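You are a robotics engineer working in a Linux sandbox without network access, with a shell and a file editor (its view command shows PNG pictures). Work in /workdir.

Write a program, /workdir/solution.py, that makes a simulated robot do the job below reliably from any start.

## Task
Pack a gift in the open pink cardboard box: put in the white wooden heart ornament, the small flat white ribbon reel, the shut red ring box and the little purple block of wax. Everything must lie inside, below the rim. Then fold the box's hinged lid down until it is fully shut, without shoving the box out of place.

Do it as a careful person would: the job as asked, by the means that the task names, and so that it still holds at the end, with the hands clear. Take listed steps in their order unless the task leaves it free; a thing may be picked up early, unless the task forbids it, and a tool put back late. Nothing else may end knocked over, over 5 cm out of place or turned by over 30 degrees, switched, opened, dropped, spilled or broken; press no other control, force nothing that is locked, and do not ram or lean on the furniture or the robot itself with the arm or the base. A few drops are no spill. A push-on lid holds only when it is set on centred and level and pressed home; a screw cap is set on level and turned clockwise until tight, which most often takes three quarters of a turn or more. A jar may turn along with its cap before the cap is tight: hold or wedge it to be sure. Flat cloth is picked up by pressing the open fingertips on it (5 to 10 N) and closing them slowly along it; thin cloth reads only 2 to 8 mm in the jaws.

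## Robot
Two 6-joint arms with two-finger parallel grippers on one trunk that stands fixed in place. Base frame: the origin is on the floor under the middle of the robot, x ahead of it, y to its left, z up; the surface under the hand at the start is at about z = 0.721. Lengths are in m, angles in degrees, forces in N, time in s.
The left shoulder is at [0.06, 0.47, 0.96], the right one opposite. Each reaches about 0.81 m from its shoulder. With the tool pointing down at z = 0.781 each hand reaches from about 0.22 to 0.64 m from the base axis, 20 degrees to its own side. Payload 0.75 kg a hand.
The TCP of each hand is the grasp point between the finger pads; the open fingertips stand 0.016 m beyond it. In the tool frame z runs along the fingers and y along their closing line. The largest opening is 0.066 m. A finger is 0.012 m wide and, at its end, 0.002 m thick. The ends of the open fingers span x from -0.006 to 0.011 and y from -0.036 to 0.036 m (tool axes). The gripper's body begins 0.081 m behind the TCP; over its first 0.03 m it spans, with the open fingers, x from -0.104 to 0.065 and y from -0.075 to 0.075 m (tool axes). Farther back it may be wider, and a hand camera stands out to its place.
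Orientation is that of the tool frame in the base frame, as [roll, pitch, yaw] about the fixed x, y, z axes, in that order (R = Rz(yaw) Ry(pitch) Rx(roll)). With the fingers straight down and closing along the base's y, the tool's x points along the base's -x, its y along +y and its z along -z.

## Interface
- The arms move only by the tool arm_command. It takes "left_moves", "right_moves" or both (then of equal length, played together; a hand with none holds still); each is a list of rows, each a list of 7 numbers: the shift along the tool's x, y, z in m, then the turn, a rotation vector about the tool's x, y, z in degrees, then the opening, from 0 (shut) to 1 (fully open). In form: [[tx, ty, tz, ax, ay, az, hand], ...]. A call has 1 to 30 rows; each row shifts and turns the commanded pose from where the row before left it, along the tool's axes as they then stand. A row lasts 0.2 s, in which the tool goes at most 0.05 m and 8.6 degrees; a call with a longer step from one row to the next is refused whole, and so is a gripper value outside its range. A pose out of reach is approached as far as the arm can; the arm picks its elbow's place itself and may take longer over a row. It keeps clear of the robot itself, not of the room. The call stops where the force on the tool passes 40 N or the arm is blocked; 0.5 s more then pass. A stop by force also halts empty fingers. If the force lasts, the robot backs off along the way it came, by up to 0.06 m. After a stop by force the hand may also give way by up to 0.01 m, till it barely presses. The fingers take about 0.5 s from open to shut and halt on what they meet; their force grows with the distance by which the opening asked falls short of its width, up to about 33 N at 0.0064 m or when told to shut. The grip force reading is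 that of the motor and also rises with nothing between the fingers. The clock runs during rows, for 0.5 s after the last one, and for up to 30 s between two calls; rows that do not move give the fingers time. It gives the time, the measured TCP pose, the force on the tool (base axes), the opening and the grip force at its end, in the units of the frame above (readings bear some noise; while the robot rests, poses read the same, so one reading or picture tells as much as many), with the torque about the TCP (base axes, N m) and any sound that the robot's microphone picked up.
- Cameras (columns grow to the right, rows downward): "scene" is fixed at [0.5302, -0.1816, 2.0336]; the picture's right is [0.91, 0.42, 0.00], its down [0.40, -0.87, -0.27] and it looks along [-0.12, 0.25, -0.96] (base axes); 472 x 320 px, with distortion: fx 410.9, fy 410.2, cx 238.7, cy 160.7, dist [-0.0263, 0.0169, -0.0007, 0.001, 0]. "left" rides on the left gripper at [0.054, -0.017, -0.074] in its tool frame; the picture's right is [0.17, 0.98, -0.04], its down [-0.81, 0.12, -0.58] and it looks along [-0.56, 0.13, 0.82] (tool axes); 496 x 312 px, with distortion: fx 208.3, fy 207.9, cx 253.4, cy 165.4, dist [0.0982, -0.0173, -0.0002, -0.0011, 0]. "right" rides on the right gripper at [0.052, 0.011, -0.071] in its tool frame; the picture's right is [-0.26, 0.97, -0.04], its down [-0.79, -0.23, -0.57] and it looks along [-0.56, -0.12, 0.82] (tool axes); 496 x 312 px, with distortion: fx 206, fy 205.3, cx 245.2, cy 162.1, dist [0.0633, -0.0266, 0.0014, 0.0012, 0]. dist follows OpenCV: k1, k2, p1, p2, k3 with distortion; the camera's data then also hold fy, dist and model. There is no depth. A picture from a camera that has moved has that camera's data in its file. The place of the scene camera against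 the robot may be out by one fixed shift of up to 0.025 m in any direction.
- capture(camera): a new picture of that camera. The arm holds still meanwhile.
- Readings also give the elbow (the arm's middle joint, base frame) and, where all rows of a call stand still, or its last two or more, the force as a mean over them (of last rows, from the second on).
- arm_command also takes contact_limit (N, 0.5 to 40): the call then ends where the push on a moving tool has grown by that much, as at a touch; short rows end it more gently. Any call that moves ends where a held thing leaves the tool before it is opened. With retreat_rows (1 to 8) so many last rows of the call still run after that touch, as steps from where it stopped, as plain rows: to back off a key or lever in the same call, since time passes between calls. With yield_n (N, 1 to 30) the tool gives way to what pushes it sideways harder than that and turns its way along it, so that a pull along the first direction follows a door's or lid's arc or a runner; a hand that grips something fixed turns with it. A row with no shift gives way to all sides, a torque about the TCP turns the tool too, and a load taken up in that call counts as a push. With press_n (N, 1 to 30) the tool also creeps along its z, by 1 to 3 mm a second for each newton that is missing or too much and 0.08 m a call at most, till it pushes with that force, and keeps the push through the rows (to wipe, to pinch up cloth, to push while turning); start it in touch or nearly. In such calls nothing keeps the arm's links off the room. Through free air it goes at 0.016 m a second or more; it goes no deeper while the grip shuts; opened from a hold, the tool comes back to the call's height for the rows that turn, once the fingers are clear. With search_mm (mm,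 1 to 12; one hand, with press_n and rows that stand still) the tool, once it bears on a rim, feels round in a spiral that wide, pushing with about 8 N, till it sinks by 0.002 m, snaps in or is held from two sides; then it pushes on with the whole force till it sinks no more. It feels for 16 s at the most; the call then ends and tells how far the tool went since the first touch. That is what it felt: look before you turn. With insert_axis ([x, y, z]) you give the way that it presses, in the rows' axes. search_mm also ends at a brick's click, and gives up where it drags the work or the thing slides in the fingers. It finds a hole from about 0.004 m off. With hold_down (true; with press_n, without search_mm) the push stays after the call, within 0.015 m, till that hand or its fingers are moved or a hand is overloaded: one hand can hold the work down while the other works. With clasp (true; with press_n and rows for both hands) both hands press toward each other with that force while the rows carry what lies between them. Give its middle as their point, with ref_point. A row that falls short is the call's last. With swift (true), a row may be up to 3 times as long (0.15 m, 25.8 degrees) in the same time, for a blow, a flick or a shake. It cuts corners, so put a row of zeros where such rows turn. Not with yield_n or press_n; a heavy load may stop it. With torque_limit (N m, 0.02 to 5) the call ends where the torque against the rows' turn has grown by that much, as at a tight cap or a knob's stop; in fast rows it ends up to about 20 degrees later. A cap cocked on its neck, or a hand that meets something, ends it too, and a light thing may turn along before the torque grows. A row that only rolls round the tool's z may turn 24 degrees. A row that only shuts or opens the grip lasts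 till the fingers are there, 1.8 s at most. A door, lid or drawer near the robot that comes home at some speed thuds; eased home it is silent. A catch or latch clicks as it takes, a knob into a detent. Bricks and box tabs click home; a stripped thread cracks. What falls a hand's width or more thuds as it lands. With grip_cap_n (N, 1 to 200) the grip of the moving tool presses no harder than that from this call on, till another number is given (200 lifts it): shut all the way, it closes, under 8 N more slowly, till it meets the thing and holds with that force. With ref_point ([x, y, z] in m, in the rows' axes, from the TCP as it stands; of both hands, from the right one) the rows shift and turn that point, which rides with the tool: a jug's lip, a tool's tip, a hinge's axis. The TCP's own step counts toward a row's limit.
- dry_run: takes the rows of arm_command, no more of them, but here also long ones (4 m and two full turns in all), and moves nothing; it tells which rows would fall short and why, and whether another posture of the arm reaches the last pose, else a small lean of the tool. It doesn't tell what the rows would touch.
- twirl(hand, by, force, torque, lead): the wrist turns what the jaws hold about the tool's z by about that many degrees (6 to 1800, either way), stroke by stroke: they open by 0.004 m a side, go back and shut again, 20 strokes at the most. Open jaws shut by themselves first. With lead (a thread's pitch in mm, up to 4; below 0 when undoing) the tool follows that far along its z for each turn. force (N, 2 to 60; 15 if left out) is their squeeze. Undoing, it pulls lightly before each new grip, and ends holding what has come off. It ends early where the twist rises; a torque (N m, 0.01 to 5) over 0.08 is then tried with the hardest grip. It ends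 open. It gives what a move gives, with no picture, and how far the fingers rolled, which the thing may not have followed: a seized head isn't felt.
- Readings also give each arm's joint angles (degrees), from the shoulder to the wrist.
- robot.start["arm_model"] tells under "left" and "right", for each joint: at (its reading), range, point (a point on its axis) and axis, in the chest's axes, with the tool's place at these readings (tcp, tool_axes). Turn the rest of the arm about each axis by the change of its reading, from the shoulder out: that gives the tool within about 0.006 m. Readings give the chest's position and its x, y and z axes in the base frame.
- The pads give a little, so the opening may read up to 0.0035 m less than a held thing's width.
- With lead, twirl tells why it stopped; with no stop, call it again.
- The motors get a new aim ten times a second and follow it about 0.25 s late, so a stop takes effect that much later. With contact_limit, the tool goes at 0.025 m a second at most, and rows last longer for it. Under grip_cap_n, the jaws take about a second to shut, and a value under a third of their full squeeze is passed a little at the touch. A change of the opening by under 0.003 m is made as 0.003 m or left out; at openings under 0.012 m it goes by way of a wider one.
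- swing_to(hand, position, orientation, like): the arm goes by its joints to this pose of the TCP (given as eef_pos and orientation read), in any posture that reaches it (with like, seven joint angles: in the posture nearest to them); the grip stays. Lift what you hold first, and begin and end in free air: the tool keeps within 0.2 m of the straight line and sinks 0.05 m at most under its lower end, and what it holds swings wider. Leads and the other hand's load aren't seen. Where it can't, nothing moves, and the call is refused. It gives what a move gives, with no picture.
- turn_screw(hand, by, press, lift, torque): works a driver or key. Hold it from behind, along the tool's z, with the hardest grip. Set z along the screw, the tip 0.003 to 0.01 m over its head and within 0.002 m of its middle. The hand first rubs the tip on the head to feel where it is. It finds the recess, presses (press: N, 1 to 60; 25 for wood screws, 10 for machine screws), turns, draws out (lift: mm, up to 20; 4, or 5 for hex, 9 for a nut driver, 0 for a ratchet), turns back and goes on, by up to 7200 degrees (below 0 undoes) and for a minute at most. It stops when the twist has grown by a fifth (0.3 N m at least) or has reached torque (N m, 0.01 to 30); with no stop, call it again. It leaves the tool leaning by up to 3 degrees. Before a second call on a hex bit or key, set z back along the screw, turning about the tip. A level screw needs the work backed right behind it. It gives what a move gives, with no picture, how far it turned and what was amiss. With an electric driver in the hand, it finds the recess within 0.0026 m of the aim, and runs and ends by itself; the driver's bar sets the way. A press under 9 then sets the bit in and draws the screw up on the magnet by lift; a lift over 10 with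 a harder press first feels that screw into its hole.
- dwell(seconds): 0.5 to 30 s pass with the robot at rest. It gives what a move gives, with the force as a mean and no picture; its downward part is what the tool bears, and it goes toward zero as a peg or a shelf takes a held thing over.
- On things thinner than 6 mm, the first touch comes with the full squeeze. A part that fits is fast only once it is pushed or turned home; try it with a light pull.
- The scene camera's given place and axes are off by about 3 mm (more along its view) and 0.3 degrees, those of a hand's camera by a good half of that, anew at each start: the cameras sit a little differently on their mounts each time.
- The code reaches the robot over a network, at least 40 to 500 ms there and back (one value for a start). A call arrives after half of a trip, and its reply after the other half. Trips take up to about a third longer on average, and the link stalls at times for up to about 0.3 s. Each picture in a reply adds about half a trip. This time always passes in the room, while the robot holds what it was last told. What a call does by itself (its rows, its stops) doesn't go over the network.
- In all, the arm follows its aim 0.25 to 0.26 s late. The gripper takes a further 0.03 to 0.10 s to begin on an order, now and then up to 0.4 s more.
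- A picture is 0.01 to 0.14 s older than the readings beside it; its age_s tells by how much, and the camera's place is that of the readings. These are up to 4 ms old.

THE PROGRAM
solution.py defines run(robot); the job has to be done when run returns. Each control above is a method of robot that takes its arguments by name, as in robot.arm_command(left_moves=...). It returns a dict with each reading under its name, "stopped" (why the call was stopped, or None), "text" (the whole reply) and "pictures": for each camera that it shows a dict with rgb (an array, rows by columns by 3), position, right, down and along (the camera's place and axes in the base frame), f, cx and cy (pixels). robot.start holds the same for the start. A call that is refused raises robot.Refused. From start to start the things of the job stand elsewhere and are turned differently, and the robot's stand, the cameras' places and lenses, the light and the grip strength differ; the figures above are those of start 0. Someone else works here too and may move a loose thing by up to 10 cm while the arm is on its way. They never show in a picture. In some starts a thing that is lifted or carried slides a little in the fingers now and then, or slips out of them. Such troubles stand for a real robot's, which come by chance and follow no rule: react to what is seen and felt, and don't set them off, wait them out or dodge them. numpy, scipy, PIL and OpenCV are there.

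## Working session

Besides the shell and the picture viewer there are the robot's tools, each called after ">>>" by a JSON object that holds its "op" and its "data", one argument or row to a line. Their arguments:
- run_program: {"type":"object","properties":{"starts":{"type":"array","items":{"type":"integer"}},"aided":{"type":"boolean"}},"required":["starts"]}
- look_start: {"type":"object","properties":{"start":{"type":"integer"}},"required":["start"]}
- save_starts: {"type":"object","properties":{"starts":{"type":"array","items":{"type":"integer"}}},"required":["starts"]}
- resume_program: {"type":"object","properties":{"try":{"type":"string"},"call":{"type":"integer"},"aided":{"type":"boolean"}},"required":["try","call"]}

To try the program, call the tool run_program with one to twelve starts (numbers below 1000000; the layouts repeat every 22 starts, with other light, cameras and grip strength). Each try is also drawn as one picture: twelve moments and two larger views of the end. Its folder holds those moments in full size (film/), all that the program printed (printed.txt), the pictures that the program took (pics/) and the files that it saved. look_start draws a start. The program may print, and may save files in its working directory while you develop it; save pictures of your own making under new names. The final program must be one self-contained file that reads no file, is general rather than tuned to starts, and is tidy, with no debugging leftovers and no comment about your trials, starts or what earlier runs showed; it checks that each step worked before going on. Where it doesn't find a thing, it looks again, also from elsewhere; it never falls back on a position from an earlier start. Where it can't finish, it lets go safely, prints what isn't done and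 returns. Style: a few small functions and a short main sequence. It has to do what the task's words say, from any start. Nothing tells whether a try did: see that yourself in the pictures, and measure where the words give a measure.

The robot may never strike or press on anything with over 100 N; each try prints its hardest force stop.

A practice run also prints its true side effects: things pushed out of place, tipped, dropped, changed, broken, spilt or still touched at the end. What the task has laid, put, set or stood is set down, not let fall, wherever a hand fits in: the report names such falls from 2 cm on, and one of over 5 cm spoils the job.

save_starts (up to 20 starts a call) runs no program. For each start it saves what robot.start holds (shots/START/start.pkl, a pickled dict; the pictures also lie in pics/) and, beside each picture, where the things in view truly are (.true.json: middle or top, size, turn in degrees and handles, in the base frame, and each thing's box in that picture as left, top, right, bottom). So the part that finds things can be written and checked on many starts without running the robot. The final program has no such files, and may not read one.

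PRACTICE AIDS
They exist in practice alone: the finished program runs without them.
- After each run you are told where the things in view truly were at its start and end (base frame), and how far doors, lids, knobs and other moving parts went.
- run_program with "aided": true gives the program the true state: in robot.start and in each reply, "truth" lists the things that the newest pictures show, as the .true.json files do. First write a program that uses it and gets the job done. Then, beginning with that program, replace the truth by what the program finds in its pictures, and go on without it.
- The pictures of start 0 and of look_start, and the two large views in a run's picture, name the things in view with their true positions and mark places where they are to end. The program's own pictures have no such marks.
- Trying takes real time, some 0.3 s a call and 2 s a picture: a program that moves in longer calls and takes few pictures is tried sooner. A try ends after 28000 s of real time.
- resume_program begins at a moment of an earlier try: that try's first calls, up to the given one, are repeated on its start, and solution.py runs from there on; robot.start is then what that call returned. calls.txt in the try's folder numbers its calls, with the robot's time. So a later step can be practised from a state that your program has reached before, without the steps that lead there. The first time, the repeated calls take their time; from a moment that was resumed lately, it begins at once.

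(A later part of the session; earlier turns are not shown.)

```bash
cd /workdir && cat src/f_arm.py src/g_task.py dev/spy.py
```

```text
# ---------------------------------------------------------------- moving

# How far each joint stays off its command after turning down and after turning up, until it has been measured.
LAG = np.array([(0.2, 2.1, 0.8, 0.3, 0.2, 0.25), (-0.2, -0.4, -0.35, -0.3, -0.2, -0.25)]) * DEG
SQUEEZE = 15


def leverage(side, q):
    """Factors on the joints' lag: that of the shoulder grows with how far out the hand is."""
    T = forward(side, q)
    out = norm((T[..., :3, 3] - T[..., :3, 2] * HAND / 2 - SHOULDER[side])[..., :2])
    return np.where(np.arange(6) == 1, (out[..., None] + 0.03) / 0.5, 1)


def paced(side, path, pace):
    """Postures along a path, one to a row, easing in and out; at a pace of 1 the rows are nearly as long as is allowed."""
    poses = forward(side, path)
    steps = np.linalg.inv(poses[:-1]) @ poses[1:]
    effort = np.maximum(norm(steps[:, :3, 3]) / 0.04, Rotation.from_matrix(steps[:, :3, :3]).magnitude() / (7 * DEG))
    effort = np.r_[0, np.cumsum(effort + 1e-9)]
    count = int(effort[-1] / pace) + 3
    speed = np.minimum(np.minimum(np.arange(count) + 1, count - np.arange(count)) / 3, 1)
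    marks = np.r_[np.cumsum(speed) / speed.sum(), 1] * effort[-1]
    return np.array([np.interp(marks, effort, joint) for joint in path.T]).T


class Trouble(Exception):
    """A step did not work out."""


class Camera:
    """Takes pictures, and balances their colours by the first few, which show much of the table."""

    def __init__(self, robot, name):
        self.robot, self.name, self.whites, self.mount = robot, name, [], None
        if name in SHOULDER:
            picture = robot.start["pictures"][name]
            self.mount = np.linalg.inv(read_pose(robot.start, name)) @ camera_pose(picture)
            self.sample = View(picture, white_point(picture["rgb"]), name, self.mount, FULL)

    def view(self, opening=FULL):
        picture = self.robot.capture(camera=self.name)["pictures"][self.name]
        self.whites.append(white_point(picture["rgb"]) if len(self.whites) < 4 else np.median(self.whites[:4], 0))
        return View(picture, self.whites[-1], self.name, self.mount, opening)


class Arm:
    """Moves an arm to true postures: its commands allow for the joints' offsets and lead them by their lag."""

    def __init__(self, robot, world, side):
        self.robot, self.world, self.side, self.camera = robot, world, side, Camera(robot, side)
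        self.reply, self.lag, self.opening = robot.start, LAG.copy(), FULL
        self.held = self.grasp = self.exit = None
        self.aim = forward(side, self.q - LAG.mean(0) * leverage(side, self.q))

    @property
    def q(self):
        return inverse(self.side, read_pose(self.reply, self.side)) + self.world.x[SLOT[self.side]]

    @property
    def pose(self):
        return forward(self.side, self.q)

    @property
    def width(self):
        return self.reply[self.side + "_grip_width"]

    def send(self, aims, **options):
        """Command these tool poses, one to a row."""
        for part in np.split(aims, range(30, len(aims), 30)):
            steps = np.linalg.inv(np.r_[[self.aim], part[:-1]]) @ part
            turns = Rotation.from_matrix(steps[:, :3, :3]).as_rotvec(degrees=True)
            rows = np.c_[steps[:, :3, 3], turns, np.full(len(part), self.opening / FULL)]
            self.reply = self.robot.arm_command(**{self.side + "_moves": rows.tolist()}, **options)
            self.aim = part[-1]
            if self.reply["stopped"]:
                self.aim = read_pose(self.reply, self.side)
                raise Trouble(f"the {self.side} arm was stopped: {self.reply['stopped']}")

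    def follow(self, path, pace=1.0):
        """Go along a dense path of postures, and learn the lag from where the arm comes to rest."""
        offset, lever = self.world.x[SLOT[self.side]], leverage(self.side, path)
        commands, last, heading = [inverse(self.side, self.aim)], path[0], np.full(6, -1)
        lag = path[0] - offset - commands[0]
        for q, factor in zip(path[1:], lever[1:]):
            moved = abs(q - last) > 0.06 * DEG
            heading, last = np.where(moved, q > last, heading), np.where(moved, q, last)
            lag = np.where(moved, self.lag[heading, range(6)] * factor, lag)
            commands.append(q - offset - lag)
        self.send(forward(self.side, paced(self.side, np.array(commands), pace)))
        surprise = np.clip((self.q - path[-1]) / np.maximum(lever[-1], 0.7), -0.7 * DEG, 0.7 * DEG) * (heading >= 0)
        self.lag += surprise * np.where(heading == np.arange(2)[:, None], 1, 0.4)

    def line(self, goal, pace=0.4):
        """Go straight to a tool pose."""
        start, t = self.pose, np.linspace(0, 1, 41)[:, None]
        swing = Rotation.from_matrix(start[:3, :3].T @ goal[:3, :3]).as_rotvec()
        R = start[:3, :3] @ Rotation.from_rotvec(t * swing).as_matrix()
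        self.follow(inverse(self.side, frame(R, start[:3, 3] + t * (goal[:3, 3] - start[:3, 3]))), pace)

    def settle(self, goal, within=0.001):
        for _ in range(3):
            if norm(self.pose[:3, 3] - goal[:3, 3]) > within:
                self.line(goal, 0.2)

    def travel(self, goal):
        """Go to a posture by a free route."""
        spheres = carrying(self.side, self.held, self.grasp) if self.held else hand_spheres(self.side, self.opening)
        self.follow(route(self.world, self.side, self.q, goal, spheres, self.held), 0.7 if self.held else 1)

    def fingers(self, opening):
        self.opening = opening
        self.send(np.tile(self.aim, (5, 1, 1)), grip_cap_n=SQUEEZE)

    def back_out(self):
        """Leave a tight place by the way that led into it."""
        way, self.exit = self.exit, None
        if way is not None:
            self.line(way)

    def park(self):
        self.back_out()
        if abs(self.q - HOME[self.side]).max() > 12 * DEG:
            self.travel(HOME[self.side])

    def look(self):
        """Correct the estimate by a picture from the hand. Gives the view and how well each body in it matched."""
        view = self.camera.view(self.width)
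        for corners in SOLIDS.get(self.held, ()):
            view.blank(apply(np.linalg.inv(self.grasp @ view.mount), corners + 0.2 * (corners - corners.mean(0))), view.open)
        return view, observe(self.world, view)


# ---------------------------------------------------------------- the job

ENOUGH = {"box": 1.5, "heart": 4, "reel": 5, "ring box": 6, "wax": 2}


def locate(world, views, name, enough):
    """Seek a body in the views, and enter it if there is enough evidence for it."""
    spot, score = search(world, views, name)
    DEBUG("locate", name, spot, score)
    if score > enough:
        world.put(name, spot, [0.03, 0.03, 6 * DEG] if len(views) == 1 else [0.005, 0.005, 4 * DEG])


def look_around(world, arms):
    """Views from both hands that together cover the table's near part and the inside of the box."""
    points = grid(np.arange(0.22, 0.8, 0.03), np.arange(-0.5, 0.5, 0.03), [world.table + 0.02])
    points = points[world.inland(points) > 0]
    rim, worth = apply(world.pose("box"), SOLIDS["box"][0]), np.ones(len(points))
    for arm in arms.values():
        for marks in (0.1, 0.02, 0.02, 0.02):
            arm.travel(viewpoint(world, arm.camera.sample, arm.q, np.r_[points, rim], np.r_[worth / worth.sum(), [marks] * 8], 0.45))
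            view, _ = arm.look()
            worth *= 1 - 0.8 * in_sight(world, view, view.fitted, points, 0.45)
            yield view
        arm.park()


def survey(world, arms, scene):
    """Find the box, the gifts that are not yet in it, the table's edges and the clutter."""
    views = [scene.view()]
    for name in ("box", "ring box", "wax"):
        locate(world, views, name, 0.3)
    observe(world, views[0])
    map_table(world, views)
    views += look_around(world, arms)
    for view in views:
        observe(copy(world), view)
    map_table(world, views)
    for name in reversed(GIFTS):
        world.forget(name)
        locate(world, views, name, ENOUGH[name])
    map_clutter(world, views)


def check(arm, name, doubt):
    """Look at a body from where the hand is."""
    arm.world.loosen(name, doubt)
    if arm.look()[1].get(name, 1) < MATCH[name]:
        raise Trouble(f"the {name} is not where it was")


def pick(world, arm, name, stop, grasp):
    hold = np.linalg.inv(upright(world.pose(name))) @ stop.pose
    hover = shifted(stop.pose, stop.away)
    arm.travel(inverse(arm.side, hover))
    check(arm, name, [0.004, 0.004, 3 * DEG])
    arm.exit = hover
    clear = (world.table + SIZE[name][2] + 0.035 - stop.pose[2, 3]) / RISE
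    arm.line(shifted(upright(world.pose(name)) @ hold, clear * stop.away))
    check(arm, name, [0.001, 0.001, DEG])
    arm.opening = opening_for(name)
    goal = upright(world.pose(name)) @ hold
    arm.settle(shifted(goal, (clear - 0.1) * stop.away))
    arm.line(goal, 0.2)
    arm.settle(goal, 0.0015)
    DEBUG("at grip", (arm.pose - goal)[:3, 3] * 1e3)
    arm.fingers(0)
    DEBUG("grip", name, arm.width, arm.reply[arm.side + "_grasp_force"])
    if abs(arm.width - GRIP[name]) > 0.007:
        arm.fingers(opening_for(name))
        raise Trouble(f"the fingers missed the {name}")
    arm.held, arm.grasp = name, grasp
    world.forget(name)
    arm.back_out()


def place(world, arm, stop):
    name, relative = arm.held, np.linalg.inv(upright(world.pose("box"))) @ stop.pose
    arm.travel(inverse(arm.side, shifted(stop.pose, stop.away)))
    check(arm, "box", [0.001, 0.001, 0.3 * DEG])
    goal = upright(world.pose("box")) @ relative
    arm.exit = shifted(goal, stop.away)
    arm.settle(shifted(goal, 0.9 * stop.away), 0.002)
    arm.line(shifted(goal, 0.15 * stop.away))
    arm.line(goal, 0.15)
    DEBUG("at place", (arm.pose - goal)[:3, 3] * 1e3, arm.width)
    arm.fingers(min(FULL, GRIP[name] + 0.012))
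    spot, arm.held = arm.pose @ np.linalg.inv(arm.grasp), None
    world.put(name, (*spot[:2, 3], np.arctan2(spot[1, 0], spot[0, 0])), [0.005, 0.005, 4 * DEG])
    arm.back_out()
    arm.fingers(FULL)
    points = apply(world.pose(name), CORE[name])
    arm.travel(viewpoint(world, arm.camera.sample, arm.q, points, np.ones(len(points)), 0.27, [name]))
    check(arm, name, [0])


def pack(world, arms, name):
    for relays in range(3):
        plan = plan_transfer(world, [gift for gift in GIFTS if gift not in world.packed], RELAY * (1 + relays))
        if plan is None:
            raise Trouble(f"no way to move the {name}")
        DEBUG("plan", name, plan.side, plan.pick.cost, plan.place.cost, np.arccos(-plan.grasp[2, 2]) / DEG)
        for arm in arms.values():
            if arm.side != plan.side:
                arm.park()
        pick(world, arms[plan.side], name, plan.pick, plan.grasp)
        place(world, arms[plan.side], plan.place)
        if name in world.packed:
            return


def shut_lid(world, arms, scene):
    for _ in range(3):
        side, way, angles = plan_stroke(world)
        arm = arms[side]
        for other in arms.values():
            other.park()
        DEBUG("stroke", side, way, angles[[0, -1]] / DEG)
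        arm.fingers(0)
        arm.travel(inverse(side, on_lid(world, angles[0], way)))
        marks = np.r_[angles, [-DEG, -2 * DEG, -3 * DEG] if angles[-1] == 0 else []]
        for a, b in zip(marks, marks[1:]):
            arm.follow(np.r_[[arm.q], inverse(side, on_lid(world, np.linspace(a, b, 20), way))], 0.3)
            DEBUG("lid", b / DEG, (arm.pose - on_lid(world, b, way))[:3, 3] * 1e3, arm.reply[side + "_force"])
        arm.camera.view(0)
        world.x[SLOT["lid"]] = angles[-1]
        arm.line(shifted(arm.pose, 0.06 * world.pose("lid")[:3, 2]))
        arm.park()
        arm.fingers(FULL)
        world.loosen("lid", [6 * DEG])
        world.loosen("box", [0.003, 0.003, DEG])
        observe(world, scene.view())
        if angles[-1] == 0:
            points = apply(world.pose("box"), SOLIDS["box"][0])
            arm.travel(viewpoint(world, arm.camera.sample, arm.q, points, np.ones(len(points)), 0.35))
            arm.look()
            arm.park()
            return


def run(robot):
    world = World()
    arms, scene = {side: Arm(robot, world, side) for side in SHOULDER}, Camera(robot, "scene")
    for arm in arms.values():
        arm.follow(np.linspace(arm.q, HOME[arm.side], 40))
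    survey(world, arms, scene)
    for name in GIFTS:
        pack(world, arms, name)
    shut_lid(world, arms, scene)


# ---- development only
import pickle, time, traceback
np.set_printoptions(precision=2, suppress=True, linewidth=220)
NOTES, SPY = [], [None]
def DEBUG(*a):
    NOTES.append(f'[{len(SPY[0].log)-1}] ' + ' '.join(f'{x:.3g}' if isinstance(x, float) else str(x) for x in a))
class Spy:
    def __init__(s, robot):
        s.robot, s.start, s.Refused, s.log, s.seen = robot, robot.start, robot.Refused, [('start', {}, robot.start)], []
    def __getattr__(s, name):
        def call(**kw):
            r = getattr(s.robot, name)(**kw); s.log.append((name, kw, r))
            extra = [l for l in r.get('text', '').split('\n') if l and not l.startswith(('t:', 'left_', 'right_', 'chest')) and 'joints allow' not in l] if name != 'capture' else []
            if extra or r.get('stopped'): DEBUG('ROBOT', r.get('stopped'), extra)
            if name == 'capture': r['pictures'][kw['camera']]['i'] = len(s.log) - 1
            return r
        return call
_init, _observe, _run, _print = View.__init__, observe, run, print
def _init2(s, picture, *a):
    _init(s, picture, *a); s.i = picture.get('i')
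View.__init__ = _init2
def print(*a): DEBUG('PRINT', *a); _print(*a)
def observe(world, view):
    state = lambda: {k: pickle.loads(pickle.dumps(v)) for k, v in world.__dict__.items() if k != 'room'}
    before = state(); m = _observe(world, view)
    if view.i == len(SPY[0].log) - 1:
        SPY[0].seen.append((view.i, before, state(), m, np.packbits(view.open)))
        DEBUG('see', view.camera[0], ' '.join(f'{n[:4]}:{v:.2f}' for n, v in m.items()), f"lid {world.x[1] / DEG:.1f}")
    return m
def run(robot):
    spy = SPY[0] = Spy(robot); t = time.process_time()
    try: _run(spy)
    except Exception: print(traceback.format_exc()[-600:])
    DEBUG('cpu', time.process_time() - t)
    pickle.dump(spy.log, open('log.pkl', 'wb')); pickle.dump(spy.seen, open('seen.pkl', 'wb')); open('notes.txt', 'w').write('\n'.join(NOTES) + '\n')
```

```bash
cd /workdir && cat src/a_kin.py src/b_world.py
```

```text
"""Pack four gifts in the pink box and fold its lid shut.

All places are in the base frame. Lengths are in m and angles in radians.
"""
from collections import namedtuple
from copy import copy

import cv2
import numpy as np
from scipy import ndimage
from scipy.spatial import ConvexHull
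from scipy.spatial.transform import Rotation

DEG = np.pi / 180
UP = np.array([0.0, 0.0, 1.0])
RNG = np.random.default_rng(0)


# ---------------------------------------------------------------- geometry

def turn(axis, angle):
    """Rotation matrices about the x, y or z axis (0, 1, 2)."""
    angle = np.asarray(angle, float)
    j, k = (axis + 1) % 3, (axis + 2) % 3
    R = np.zeros(angle.shape + (3, 3))
    R[..., axis, axis] = 1
    R[..., j, j] = R[..., k, k] = np.cos(angle)
    R[..., k, j] = np.sin(angle)
    R[..., j, k] = -np.sin(angle)
    return R


def frame(R=np.eye(3), p=(0, 0, 0)):
    """4 x 4 poses from rotations and positions."""
    p = np.asarray(p, float)
    T = np.zeros(np.broadcast_shapes(R.shape[:-2], p.shape[:-1]) + (4, 4))
    T[..., :3, :3], T[..., :3, 3], T[..., 3, 3] = R, p, 1
    return T


def apply(T, points):
    return points @ T[..., :3, :3].swapaxes(-1, -2) + T[..., None, :3, 3]


def grid(*values):
    """Every combination of the values, one to a row."""
    return np.stack(np.meshgrid(*values, indexing="ij"), -1).reshape(-1, len(values)).astype(float)


def norm(v):
    return np.linalg.norm(v, axis=-1)


def chunked(function, rows, size):
    """A function of many rows, worked out a few at a time to save memory."""
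    return np.concatenate([function(part) for part in np.array_split(rows, len(rows) // size + 1)])


# ---------------------------------------------------------------- the arms' kinematics

SHOULDER = {"left": np.array([0.06, 0.47, 0.96]), "right": np.array([0.06, -0.47, 0.96])}
UPPER_ARM, FOREARM, HAND, CRANK = np.hypot(0.3, 0.05955), 0.3, 0.1997, np.arctan2(0.05955, 0.3)
FLANGE, FULL = turn(1, 90 * DEG), 0.066
STAND = (np.eye(4), np.array([-0.3, -0.61, 0.76]), np.array([0.18, 0.61, 0.845]))


def forward(side, q):
    """The tool's pose for joint angles [waist, shoulder, elbow, roll, wrist, spin]."""
    fore = turn(2, q[..., 0]) @ turn(1, q[..., 1] + q[..., 2] - 90 * DEG)
    R = fore @ turn(0, q[..., 3]) @ turn(1, q[..., 4]) @ turn(0, q[..., 5]) @ FLANGE
    return frame(R, elbow(side, q) + FOREARM * fore[..., 0] + HAND * R[..., 2])


def elbow(side, q):
    return SHOULDER[side] + UPPER_ARM * (turn(2, q[..., 0]) @ turn(1, q[..., 1] + CRANK))[..., 2]


def inverse(side, T):
    """Joint angles for tool poses; a pose out of reach gives a straight elbow."""
    wrist = T[..., :3, 3] - HAND * T[..., :3, 2] - SHOULDER[side]
    d = norm(wrist)
    waist = np.arctan2(wrist[..., 1], wrist[..., 0])
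    lift = np.arccos(np.clip((UPPER_ARM ** 2 + d ** 2 - FOREARM ** 2) / (2 * UPPER_ARM * d), -1, 1))
    bend = np.arccos(np.clip((d ** 2 - UPPER_ARM ** 2 - FOREARM ** 2) / (2 * UPPER_ARM * FOREARM), -1, 1))
    shoulder = np.arccos(wrist[..., 2] / d) - lift - CRANK
    fore = turn(2, waist) @ turn(1, shoulder + bend + CRANK - 90 * DEG)
    M = fore.swapaxes(-1, -2) @ T[..., :3, :3] @ FLANGE.T
    return np.stack([waist, shoulder, bend + CRANK, np.arctan2(M[..., 1, 0], -M[..., 2, 0]),
                     np.arccos(np.clip(M[..., 0, 0], -1, 1)), np.arctan2(M[..., 0, 1], M[..., 0, 2])], -1)


def read_pose(reply, side):
    R = Rotation.from_euler("xyz", reply[side + "_orientation"], degrees=True).as_matrix()
    return frame(R, reply[side + "_eef_pos"])


# ---------------------------------------------------------------- the things and what is known of them

GIFTS = ("heart", "reel", "ring box", "wax")
SIZE = {"heart": np.array([0.094, 0.022, 0.083]), "reel": np.array([0.056, 0.056, 0.014]),
        "ring box": np.array([0.048, 0.048, 0.035]), "wax": np.array([0.024, 0.024, 0.014])}
LENGTH, WIDTH, HEIGHT, CARD, FLAP = 0.29, 0.18, 0.095, 0.003, 0.03
HINGE = np.array([-LENGTH / 2, 0, HEIGHT + 0.001])
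Edges = namedtuple("Edges", "middle along one other clear")


def cuboid(low, high):
    return grid(*zip(low, high))


def rounded(size, corner, bevel):
    """Corners of a block that stands on z = 0, with rounded upright edges and bevelled rims."""
    a = (np.arange(16) + 0.5) * np.pi / 8
    ray = np.c_[np.cos(a), np.sin(a)]
    layers = (bevel, 0), (0.3 * bevel, 0.3 * bevel), (0, bevel)
    return np.vstack([np.c_[np.sign(ray) * (size[:2] / 2 - corner) + ray * (corner - inset), np.full(16, z)]
                      for inset, rise in layers for z in (rise, size[2] - rise)])


def heart_solids():
    half = [(0, 66), (6, 75), (13, 81), (23, 83), (34, 80), (43, 71), (47, 58), (42, 42), (33, 28), (14, 8), (0, 8)]
    lobes = [np.array([(sign * x, y, z) for x, z in half for y in (-9.5, 9.5)]) / 1000 for sign in (-1, 1)]
    return lobes + [cuboid((-0.025, -0.011, 0), (0.025, 0.011, 0.008))]


def fingertips():
    """The last 36 mm of the fully open fingers, in the tool frame."""
    tip, root = grid((-0.001, 0.0094), (0.033, 0.0336), (0.016,)), grid((-0.0073, 0.017), (0.033, 0.0476), (-0.02,))
    return [np.vstack([tip, root]) * (1, sign, 1) for sign in (-1, 1)]


def clear_ways(point, hulls):
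    """For each direction in a cube of 11 x 11 x 11, whether a ray from the point misses the convex hulls."""
    ways, clear = grid(*[range(-5, 6)] * 3), np.ones(11 ** 3, bool)
    for faces in hulls:
        rate = ways @ faces[:, :3].T + 1e-9
        t = -(faces @ np.r_[point, 1] + 0.001) / rate
        clear &= np.where(rate < 0, t, 0).max(1) >= np.where(rate > 0, t, np.inf).min(1)
    return clear.reshape(11, 11, 11)


def edges_of(solids, step):
    """Short pieces of the edges of convex solids, each with the normals of its two faces and from where it shows."""
    rows, hulls = [], [ConvexHull(corners) for corners in solids]
    for hull in hulls:
        others = [h.equations for h in hulls if h is not hull]
        for (i, k), j in np.ndenumerate(hull.neighbors):
            one, other = hull.equations[[i, j], :3]
            if i < j and one @ other < 0.9999:
                a, b = hull.points[np.delete(hull.simplices[i], k)]
                n = int(np.ceil(norm(b - a) / step))
                along = (b - a) / n * np.sign(np.cross(one, other) @ (b - a))
                rows += [(p, along, one, other, clear_ways(p, others)) for p in a + np.outer((np.arange(n) + 0.5) / n, b - a)
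                         if all(max(faces @ np.r_[p, 1]) > 1e-4 for faces in others)]
    return Edges(*map(np.array, zip(*rows)))


# Each body as cuboids (lowest and highest corner) for clearance, and as convex solids for its outline.
BLOCKS = {"box": [((-LENGTH / 2, y, 0), (LENGTH / 2, y + CARD, HEIGHT)) for y in (-WIDTH / 2, WIDTH / 2 - CARD)] +
                 [((x, -WIDTH / 2, 0), (x + CARD, WIDTH / 2, HEIGHT)) for x in (-LENGTH / 2, LENGTH / 2 - CARD)],
          "lid": [((0, -WIDTH / 2, 0), (LENGTH + CARD, WIDTH / 2, CARD)),
                  ((LENGTH, -WIDTH / 2, -FLAP), (LENGTH + CARD, WIDTH / 2, 0))],
          "heart": [((-0.047, -0.01, 0.03), (0.047, 0.01, 0.083)), ((-0.03, -0.011, 0), (0.03, 0.011, 0.03))],
          "reel": [((-0.028, -0.015, 0), (0.028, 0.015, 0.014)), ((-0.015, -0.028, 0), (0.015, 0.028, 0.014))],
          "ring box": [((-0.024, -0.024, 0), (0.024, 0.024, 0.035))], "wax": [((-0.012, -0.012, 0), (0.012, 0.012, 0.014))]}
SOLIDS = {"box": [cuboid((-LENGTH / 2, -WIDTH / 2, 0), (LENGTH / 2, WIDTH / 2, HEIGHT))],
          "lid": [cuboid(*block) for block in BLOCKS["lid"]], "heart": heart_solids(),
          "reel": [rounded(SIZE["reel"], 0.028, 0)], "ring box": [rounded(SIZE["ring box"], 0.006, 0.004)],
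          "wax": [rounded(SIZE["wax"], 0.004, 0.003)], "fingers": fingertips()}
EDGES = {name: edges_of(solids, {"box": 0.012, "lid": 0.012, "fingers": 0.004}.get(name, 0.008)) for name, solids in SOLIDS.items()}

# The unknowns, each with how far it may be off at first. A camera has a turn and a shift, an arm the offsets of
# its joints (their mean, and as they are now), and a body x, y, yaw and the log of its scale.
DOUBT = {"table": [0.006], "lid": [4 * DEG], "scene camera": [0.005] * 3 + [0.012] * 3,
         **{side + " camera": [0.003] * 3 + [0.0012] * 3 for side in SHOULDER},
         **{side + " mean": np.array([1.2, 0.6, 0.6, 2.5, 1.6, 2.5]) * DEG for side in SHOULDER},
         **{side: np.array([0.12, 0.1, 0.15, 0.3, 0.3, 0.35]) * DEG for side in SHOULDER},
         **{name: [0.015, 0.015, 8 * DEG, 0.015] for name in ("box",) + GIFTS}}
SLOT = {name: np.arange(end - len(doubt), end)
        for (name, doubt), end in zip(DOUBT.items(), np.cumsum([len(d) for d in DOUBT.values()]))}


CELL, CORNER, CELLS, LEVELS, TALLEST = 0.01, np.array([0.1, -0.75]), (95, 150), 41, 26


def cell(points):
    """Indices into the map of the table."""
    index = np.clip(np.rint((points[..., :2] - CORNER) / CELL).astype(int), 0, np.array(CELLS) - 1)
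    return index[..., 0], index[..., 1]


class World:
    """The estimate of the things' places and of the cameras' and joints' errors, with its covariance."""

    def __init__(self):
        self.cov = np.diag(np.concatenate(list(DOUBT.values())) ** 2)
        self.x = np.zeros(len(self.cov))
        self.x[SLOT["table"]], self.x[SLOT["lid"]] = 0.721, 101 * DEG
        self.known, self.packed = [], []
        # The distance to the nearest clutter, and the table's corner. Until they are mapped, both may be anywhere.
        self.room = np.broadcast_to(np.maximum(np.arange(LEVELS) - TALLEST, 0) * CELL, CELLS + (LEVELS,))
        self.corner = frame(p=(-9, -9, 0))
        self.postures = {side: np.inf for side in SHOULDER}

    @property
    def table(self):
        return self.x[SLOT["table"][0]]

    def pose(self, name, x=None):
        """A body's frame, scaled to its size; x may hold many trial estimates."""
        x = self.x if x is None else x
        if name == "lid":
            return self.pose("box", x) @ frame(turn(1, -x[..., SLOT["lid"][0]]), HINGE)
        px, py, yaw, scale = np.moveaxis(x[..., SLOT[name]], -1, 0)
        z = x[..., SLOT["table"][0]] + CARD * (name in self.packed)
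        return frame(turn(2, yaw) * np.exp(scale)[..., None, None], np.stack([px, py, z], -1))

    def loosen(self, part, doubt):
        """Allow for a change of this size in the first few unknowns of a part."""
        slot = SLOT[part][:len(doubt)]
        self.cov[slot, slot] += np.square(doubt)

    def drift(self, side, q):
        """Allow for the change of an arm's offsets about their mean, now that it has come to this posture."""
        kept, now = np.exp(-0.02 - abs(q - self.postures[side]).max() / (90 * DEG)), SLOT[side]
        F = np.eye(len(self.x))
        F[now, now], F[now, SLOT[side + " mean"]] = kept, 1 - kept
        self.x, self.cov, self.postures = F @ self.x, F @ self.cov @ F.T, {**self.postures, side: q}
        self.loosen(side, DOUBT[side] * np.sqrt(1 - kept ** 2))

    def put(self, name, spot, doubt):
        """Take a body to stand at this x, y, yaw now."""
        slot = SLOT[name][:3]
        self.x[slot], self.cov[slot, :], self.cov[:, slot] = spot, 0, 0
        self.loosen(name, doubt)
        self.forget(name)
        self.known += ["box", "lid"] if name == "box" else [name]
        if name in GIFTS and self.in_box(self.pose(name)[None, :3, 3])[0]:
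            self.packed.append(name)

    def forget(self, name):
        gone = ("box", "lid") if name == "box" else (name,)
        self.known, self.packed = ([n for n in names if n not in gone] for names in (self.known, self.packed))

    def inland(self, points):
        """How far inside the table's edges these places lie."""
        return ((points[..., :2] - self.corner[:2, 3]) @ self.corner[:2, :2]).min(-1)

    def in_box(self, points):
        return (np.abs(apply(np.linalg.inv(self.pose("box")), points)[:, :2]) < (LENGTH / 2, WIDTH / 2)).all(1)

    def blocks(self, without=(), x=None):
        """Every known body as cuboids: a frame, and the lowest and highest corner in it."""
        return [(self.pose(name, x), *np.array(block)) for name in self.known if name not in without for block in BLOCKS[name]]
```

```bash
cd /workdir && cat src/c_see.py
```

```text
# ---------------------------------------------------------------- seeing

# Per body: the mix of red, green and blue in which it stands out, and a contrast that counts as half an edge.
CONTRAST = {"box": ((1, -1, 0), 0.06), "lid": ((1, -1, 0), 0.06), "ring box": ((1, -1.3, 0), 0.1),
            "wax": ((-0.3, -0.9, 1), 0.07), "heart": ((0, 0.7, 0.3), 0.04), "reel": ((0, 0.7, 0.3), 0.04),
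            "fingers": ((0, -1, 0), 0.1)}
WHITE = ("heart", "reel")
MATCH = {"box": 0.4, "lid": 0.3, "fingers": 0.3, "heart": 0.3, "reel": 0.35, "ring box": 0.4, "wax": 0.4}
CHANCE = 0.12
# Per body: the search's step, the turn after which it looks the same, and how many turns are tried.
SEARCH = {"box": (0.015, 2 * np.pi, 72), "heart": (0.008, np.pi, 16), "reel": (0.006, 0, 1),
          "ring box": (0.006, np.pi / 2, 6), "wax": (0.005, np.pi / 2, 4)}
CORE = {"box": grid((-0.12, 0, 0.12), (-0.07, 0.07), (0.015, 0.08)), "lid": grid((0.06, 0.16, 0.26), (-0.06, 0.06), (0,)),
        "heart": np.r_[grid((-0.03, 0.03), (0,), (0.05, 0.07)), grid((0,), (0,), (0.02, 0.05))],
        **{name: grid((-0.25, 0.25), (-0.25, 0.25), (0.7,)) * SIZE[name] for name in GIFTS[1:]}}
FINGER = np.array([(x, y, z) for z, xs, ys in ((0.018, (-0.007, 0.009), (-0.002, 0.004)),
                                               (-0.03, (-0.021, 0.025), (-0.001, 0.025)),
                                               (-0.058, (-0.025, 0.033), (-0.001, 0.031))) for x in xs for y in ys])


def camera_pose(picture):
    axes = Rotation.from_matrix(np.array([picture[k] for k in ("right", "down", "along")]).T)
    return frame(axes.as_matrix(), picture["position"])


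def white_point(rgb):
    """The colour of the bright, near-neutral surfaces in a picture."""
    pixels = cv2.blur(rgb.astype(np.float32), (3, 3))[::2, ::2].reshape(-1, 3) + 5
    pixels = pixels[pixels.mean(1) >= np.percentile(pixels.mean(1), 60)]
    tint, middle = np.log(pixels[:, ::2] / pixels[:, 1:2]), np.zeros(2)
    for radius in (0.25, 0.15, 0.08, 0.05, 0.05):
        near = norm(tint - middle) <= max(radius, norm(tint - middle).min())
        middle = np.median(tint[near], 0)
    return np.median(pixels[near], 0)


def colours(rgb):
    """Where a white-balanced picture has the colour of each body, and of the bare table in any light and in full light."""
    r, g, b = np.moveaxis(np.log(np.maximum(cv2.GaussianBlur(rgb, (0, 0), 0.7), 0.03)), -1, 0)
    red, blue = r - g, b - g
    pink = (red > 0.15) & (red < 0.9) & (blue > -0.06) & (blue < 0.7 * red)
    white = (red > -0.12) & (red < 0.3) & (blue > -0.1) & (blue < 0.15) & (g > -0.95)
    return {"box": pink, "lid": pink, "ring box": (red > 0.7) & (blue < 0.5 * red), "heart": white, "reel": white,
            "wax": (blue > 0.28) & (blue > 0.8 * red) & (red > 0.1),
            "table": (red > -0.1) & (red < 0.2) & (blue > -0.08) & (blue < 0.12) & (g > -0.85),
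            "lit table": (np.abs(red - 0.015) < 0.06) & (np.abs(blue) < 0.045) & (g > -0.33)}


class View:
    """An undistorted, white-balanced picture and how its camera is mounted."""

    def __init__(self, picture, white, camera, mount=None, opening=0.0):
        self.camera, self.mount, self.wide = camera, mount, mount is not None and bool(opening > FULL - 0.0005)
        self.given = self.fitted = camera_pose(picture)
        self.K = np.array([[picture["f"], 0, picture["cx"]], [0, picture["fy"], picture["cy"]], [0, 0, 1]])
        rgb = picture["rgb"].astype(np.float32) / white
        maps = cv2.initUndistortRectifyMap(self.K, np.array(picture["dist"]), None, self.K, rgb.shape[1::-1], cv2.CV_32FC1)
        self.rgb = cv2.remap(rgb, *maps, cv2.INTER_CUBIC, borderMode=cv2.BORDER_REPLICATE)
        self.open = cv2.remap(np.ones(rgb.shape[:2], np.uint8), *maps, cv2.INTER_NEAREST)
        self.open = ndimage.binary_erosion(self.open, iterations=3).astype(np.uint8)
        self.slopes, self.colours = {}, colours(self.rgb)
        if mount is not None:
            self.q = inverse(camera, self.given @ np.linalg.inv(mount))
            for sign in (-1, 1):
                self.blank(apply(np.linalg.inv(mount), (FINGER + (0, opening / 2, 0)) * (1, sign, 1)), self.open)

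    def blank(self, corners, mask):
        """Clear from a mask what a convex solid covers; its corners are in the camera's axes."""
        if corners[:, 2].max() > 0.004:
            hull = cv2.convexHull(self.pixels(np.maximum(corners, (-9, -9, 0.004))).astype(np.int32))
            cv2.polylines(cv2.fillConvexPoly(mask, hull, 0), [hull], True, 0, 5)

    def error(self, x):
        e = x[..., SLOT[self.camera + " camera"]]
        return frame(turn(0, e[..., 0]) @ turn(1, e[..., 1]) @ turn(2, e[..., 2]), e[..., 3:])

    def pose(self, x):
        """The camera's true pose under the estimate x."""
        if self.mount is None:
            return self.given @ self.error(x)
        return forward(self.camera, self.q + x[..., SLOT[self.camera]]) @ self.mount @ self.error(x)

    def facing(self, world, name, x):
        """A body's frame in the camera's axes."""
        if name == "fingers":
            return np.linalg.inv(self.mount @ self.error(x))
        return np.linalg.inv(self.pose(x)) @ world.pose(name, x)

    def pixels(self, points):
        depth = points[..., 2:]
        return np.where(depth > 0.003, points @ self.K[:2].T / np.maximum(depth, 0.003), -1)

    def at(self, image, pixels):
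        column = np.clip(pixels[..., 0] + 0.5, 0, image.shape[1] - 1).astype(int)
        return image[np.clip(pixels[..., 1] + 0.5, 0, image.shape[0] - 1).astype(int), column]

    def slope(self, name, blur):
        """The picture's gradient in a body's colour mix, in units of its contrast."""
        mix, contrast = CONTRAST[name]
        if (mix, blur) not in self.slopes:
            image = cv2.GaussianBlur(self.rgb @ np.float32(mix), (0, 0), blur) * np.float32(np.hypot(blur, 1) * 2.5 / contrast)
            self.slopes[mix, blur] = np.dstack(np.gradient(image)[::-1])
        return self.slopes[mix, blur]

    def crests(self, name, blur):
        """The gradient scaled to less than 1, and the less the farther off the crest of an edge."""
        if (CONTRAST[name], blur) not in self.slopes:
            slope, side = self.slope(name, blur), 2 * int(2 * blur) + 3
            slope = slope - cv2.GaussianBlur(slope, (0, 0), 1 + 2 * blur)
            top = cv2.dilate(norm(slope), np.ones((side, side))) + 1e-6
            self.slopes[CONTRAST[name], blur] = slope * (norm(slope) / top / (1 + top))[..., None]
        return self.slopes[CONTRAST[name], blur]

    def shade(self, world, without):
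        """Work out how deep each pixel sees before a finger or a known body is in the way."""
        camera, (rows, columns) = self.fitted, self.open.shape
        rays = apply(camera, grid(range(0, columns, 2), range(0, rows, 2), [1]) @ np.linalg.inv(self.K).T)
        depth = np.minimum(first_hit(camera[:3, 3], rays, world.blocks(without)), 9).reshape(-1, (rows + 1) // 2).T
        self.depth = cv2.erode(cv2.resize(depth, (columns, rows), interpolation=cv2.INTER_NEAREST), np.ones((7, 7))) * self.open

    def shows(self, points):
        """The pixels of points in the camera's axes, and whether nothing is in the way of them."""
        pixels = self.pixels(points)
        return pixels, self.at(self.depth, pixels) > np.maximum(0.96 * points[..., 2], 0)


def support(name, slope, inward):
    """How much of a gradient bears out an edge that has the body on this side."""
    across = (slope * inward).sum(-1)
    aslant = np.abs(slope[..., 0] * inward[..., 1] - slope[..., 1] * inward[..., 0])
    return np.maximum((np.abs(across) if name in WHITE else across) - aslant, 0)


def outline(view, name, T):
    """The edge pieces that show for each trial frame T: which trial, which piece, place, inward normal, length."""
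    edges = EDGES[name]
    eye = np.linalg.inv(T)[:, :3, 3]
    one, other = (eye @ n.T > (n * edges.middle).sum(1) for n in (edges.one, edges.other))
    crease = ((edges.one * edges.other).sum(1) < 0.5) & (name in WHITE)
    trial, piece = np.nonzero((one != other) | (one & other & crease))
    if len(SOLIDS[name]) > 1:
        way = eye[trial] - edges.middle[piece]
        clear = edges.clear[(piece, *np.rint(5 + 5 * way / abs(way).max(1, keepdims=True)).astype(int).T)]
        trial, piece = trial[clear], piece[clear]
    R = T[trial, :3, :3]
    points = np.einsum("nij,nj->ni", R, edges.middle[piece]) + T[trial, :3, 3]
    across = np.cross(points, np.einsum("nij,nj->ni", R, edges.along[piece]))[:, :2]
    length = norm(across) + 1e-12
    inward = across * (np.where(one[trial, piece], -1, 1) / length)[:, None]
    return trial, piece, points, inward, length * view.K[0, 0] / np.maximum(points[:, 2], 0.02) ** 2


def first_hit(eye, points, blocks):
    """How far the line of sight to each point gets before it meets one of the cuboids, in units of its length."""
    hit = np.full(len(points), np.inf)
    for T, low, high in blocks:
        ends = apply(np.linalg.inv(T), np.vstack([eye, points]))
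        t = (np.array([low, high])[:, None] - ends[0]) / (ends[1:] - ends[0] + 1e-12)
        enters = np.maximum(t.min(0).max(1), 0)
        hit = np.where(enters < t.max(0).min(1), np.minimum(hit, enters), hit)
    return hit


def visible(world, view, name, x):
    """The points of a body's outline that the view shows, with inward normals and lengths in pixels."""
    _, piece, before, inward, length = outline(view, name, view.facing(world, name, x[None]))
    local, camera = EDGES[name].middle[piece], view.pose(x)
    if name == "fingers":
        return local[local[:, 2] > -0.019], inward[local[:, 2] > -0.019], length[local[:, 2] > -0.019] / 2
    points, eye = apply(world.pose(name, x), local), camera[:3, 3]
    if name in GIFTS:
        hidden = first_hit(eye, points, world.blocks(without=[name], x=x)) < 1
    else:
        beside = points - 2 * (inward @ camera[:3, :2].T) * norm(points - eye)[:, None] / view.K[0, 0]
        hidden = first_hit(eye, beside, world.blocks(without=GIFTS, x=x)) < np.inf
    keep = (view.at(view.open, view.pixels(before)) > 0) & ~hidden
    return local[keep], inward[keep], np.minimum(length[keep], 12)


def project(world, view, name, local, trials):
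    return view.pixels(apply(view.facing(world, name, trials), local))


def align(world, view, names):
    """The likeliest of many estimates drawn from the present doubt, narrowed in a few rounds."""
    seen = [(name, *visible(world, view, name, world.x)) for name in names]
    root, best = np.linalg.cholesky(world.cov), np.zeros(len(world.x))
    for width, blur in ((1, 4), (0.4, 2), (0.15, 2)):
        draws = best + np.r_[np.zeros((1, len(best))), width * RNG.normal(size=(1500, len(best)))]
        trials, score = world.x + draws @ root.T, 0
        for name, local, inward, length in seen:
            pixels = project(world, view, name, local[::2], trials)
            fit = support(name, view.at(view.crests(name, blur), pixels), inward[::2])
            score = score + fit @ length[::2]
        best = draws[np.argmax(score)]
    return world.x + root @ best


def measure(world, view, name, x, reach):
    """Seek each edge across its line. Gives how it moves with the unknowns, how far off it lies, its support and length."""
    local, inward, length = visible(world, view, name, x)
    if not len(local):
        return np.zeros((0, len(x))), length, length, length
    pixels = project(world, view, name, local, x + 1e-5 * np.eye(len(x) + 1, len(x), -1))
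    jacobian = ((pixels[1:] - pixels[0]) * inward).sum(-1).T / 1e-5
    steps = np.linspace(-reach, reach, 33)
    line = np.float32(pixels[0, :, None] + steps[:, None] * inward[:, None])
    fit = support(name, cv2.remap(view.slope(name, 0.8), line, None, cv2.INTER_CUBIC), inward[:, None])
    peak = np.argmax(fit * np.exp(-0.5 * (steps / reach) ** 2), 1)
    return jacobian, steps[peak], (fit / (1 + fit))[np.arange(len(peak)), peak] * (peak % 32 > 0), length


def refine(world, view, names, x):
    """An iterated Kalman step on the bodies' edges. Gives the estimate, its covariance and each body's match."""
    prior = np.linalg.inv(world.cov)
    for reach in (6, 4, 3, 2, 2, 2):
        parts = [measure(world, view, name, x, reach) for name in names]
        J, offset, fit, length = (np.concatenate(column) for column in zip(*parts))
        step = np.zeros(len(x))
        for _ in range(3):
            weight = 0.25 * length * fit ** 2 / (1 + (3 * (offset - J @ step) / reach) ** 2)
            cov = np.linalg.inv(prior + (J.T * weight) @ J)
            step = cov @ ((J.T * weight) @ offset + prior @ (world.x - x))
        x = x + step
    match = {name: np.average(fit * (abs(offset) < 1.3), weights=length)
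             for name, (_, offset, fit, length) in zip(names, parts) if length.sum() > 20}
    return x, (cov + cov.T) / 2, match


def observe(world, view):
    """Correct the estimate by one view. Gives for each body that lay in view how well it matched, from 0 to 1."""
    if view.mount is not None:
        world.drift(view.camera, view.q)
    names = [name for name in world.known + ["fingers"] * view.wide if visible(world, view, name, world.x)[2].sum() > 20]
    matches = {}
    while names:
        x, cov, match = refine(world, view, names, align(world, view, names))
        matches.update(match)
        poor = [name for name in match if match[name] < MATCH[name]]
        if not poor:
            world.x, world.cov = x, cov
            break
        names.remove(min(poor, key=match.get))
    view.fitted = view.pose(world.x)
    return matches


def trial_frames(world, view, name, spots):
    """The frames of a body's parts in a camera's axes if it stood at these x, y, yaw."""
    T = np.linalg.inv(view.fitted) @ frame(turn(2, spots[:, 2]), np.c_[spots[:, :2], np.full(len(spots), world.table)])
    return {name: T, "lid": T @ frame(turn(1, -world.x[SLOT["lid"][0]]), HINGE)} if name == "box" else {name: T}


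def colour_count(view, name, T):
    """For each trial frame: how many points inside a body show its colour, and how many show at all."""
    pixels, shown = view.shows(apply(T, CORE[name]))
    return np.array([(shown & view.at(view.colours[name], pixels)).sum(1), shown.sum(1)])


def colour_share(world, views, name, spots):
    right, shown = sum(colour_count(view, *part) for view in views for part in trial_frames(world, view, name, spots).items())
    return right / (shown + 0.5)


def evidence(world, views, name, spots, blur):
    """For each spot, how strongly the views' edges and colours speak for a body standing there."""
    total = np.zeros(len(spots))
    for view in views:
        for part, T in trial_frames(world, view, name, spots).items():
            trial, _, points, inward, length = outline(view, part, T)
            pixels, shown = view.shows(points)
            length = np.minimum(length, 12) * shown
            right, inside = colour_count(view, part, T)
            fit = support(part, view.at(view.crests(part, blur), pixels), inward) - CHANCE - 0.4 * ((inside - right) / (inside + 1))[trial]
            total += np.bincount(trial, length * fit, len(spots)) / np.sqrt(np.bincount(trial, length, len(spots)) + 20)
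    return total


def search(world, views, name, allowed=lambda xy: True):
    """The x, y and yaw within reach at which the views show a body best, and the evidence for it."""
    step, period, turns = SEARCH[name]
    for view in views:
        view.shade(world, [name] if name in GIFTS else world.known)
    xy = grid(np.arange(0.18, 0.85, step), np.arange(-0.65, 0.65, step))
    xy = xy[(np.min([norm(xy - shoulder[:2]) for shoulder in SHOULDER.values()], 0) < 0.8) & (world.inland(xy) > -CELL) & allowed(xy)]
    spots = np.c_[np.repeat(xy, turns, 0), np.tile(np.arange(turns) * period / turns, len(xy))]
    spots = spots[chunked(lambda part: colour_share(world, views, name, part), spots, 20000) > 0.7]
    for width, blur in ((0, 2), (0.5, 1.2), (0.25, 0.8), (0.12, 0.8)):
        if not len(spots):
            return None, 0
        if width:
            nudges = RNG.normal(size=(len(spots), 30, 3)) * width * np.array([step, step, period / turns])
            spots = np.r_[spots, (spots[:, None] + nudges).reshape(-1, 3)]
        score = chunked(lambda part: evidence(world, views, name, part, blur), spots, 2000)
        spots = spots[np.argsort(-score)[:30 if width else 100]]
    return spots[0], score.max()


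def votes(world, views, levels, colour):
    """For the cells over the table: in how many views each lies before its bare top, and in how many before something on it."""
    points = grid(*(np.arange(n) * CELL for n in CELLS + (levels,))).reshape(*CELLS, levels, 3) + np.r_[CORNER, world.table]
    bare, covered = np.zeros((2,) + points.shape[:3])
    for view in views:
        told, camera = view.open.copy(), view.fitted
        for name in world.known:
            for corners in SOLIDS[name]:
                view.blank(apply(np.linalg.inv(camera) @ world.pose(name), corners), told)
        rays = points - camera[:3, 3]
        behind = camera[:3, 3] + rays * (world.table - camera[2, 3]) / np.minimum(rays[..., 2:], -0.01)
        pixels = view.pixels(apply(np.linalg.inv(camera), points))
        counts = view.at(told, pixels) * (world.inland(behind) > 0) * (behind[..., 0] > STAND[2][0] + 0.04)
        plain = view.at(view.colours[colour], pixels)
        bare, covered = bare + counts * plain, covered + counts * ~plain * (norm(behind - points) < 0.4)
    return bare, covered


def map_table(world, views):
    """Find the table's near corner: that of the quarter plane which holds the most bare top and the least else."""
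    world.corner = World().corner
    bare, covered = votes(world, views, 1, "lit table")
    worth, cells = ((bare - 0.5 * covered) / (bare + covered + 1)).ravel(), grid(*map(np.arange, CELLS)) + CORNER / CELL
    best = -np.inf
    for R in turn(2, np.arange(180, 360, 1.5) * DEG):
        total = np.histogram2d(*(cells @ -R[:2, :2]).T, 300, [(-150, 150)] * 2, weights=worth)[0].cumsum(0).cumsum(1)
        if total.max() > best:
            corner = (149 - np.array(np.unravel_index(np.argmax(total), total.shape))) * CELL
            best, world.corner = total.max(), frame(R, R[:, :2] @ corner)


def map_clutter(world, views):
    """Take whatever hides the table's top in nearly all views for clutter, and for taller than it looks."""
    bare, covered = votes(world, views, TALLEST, "table")
    solid = ndimage.binary_opening(covered >= 2 + 2.5 * bare, np.ones((2, 2, 2)))
    stands = solid[..., 2:7].sum(2) > 1
    stands &= world.inland(grid(*map(np.arange, CELLS)) * CELL + CORNER).reshape(CELLS) > CELL
    height = ndimage.binary_opening(stands, np.ones((3, 3))) * np.maximum(solid.sum(2) + 3, TALLEST // 2)
    height = ndimage.grey_closing(height, 11)
    height[-1, 0] = 1
    world.room = ndimage.distance_transform_edt(np.arange(LEVELS) >= height[..., None]) * CELL
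```

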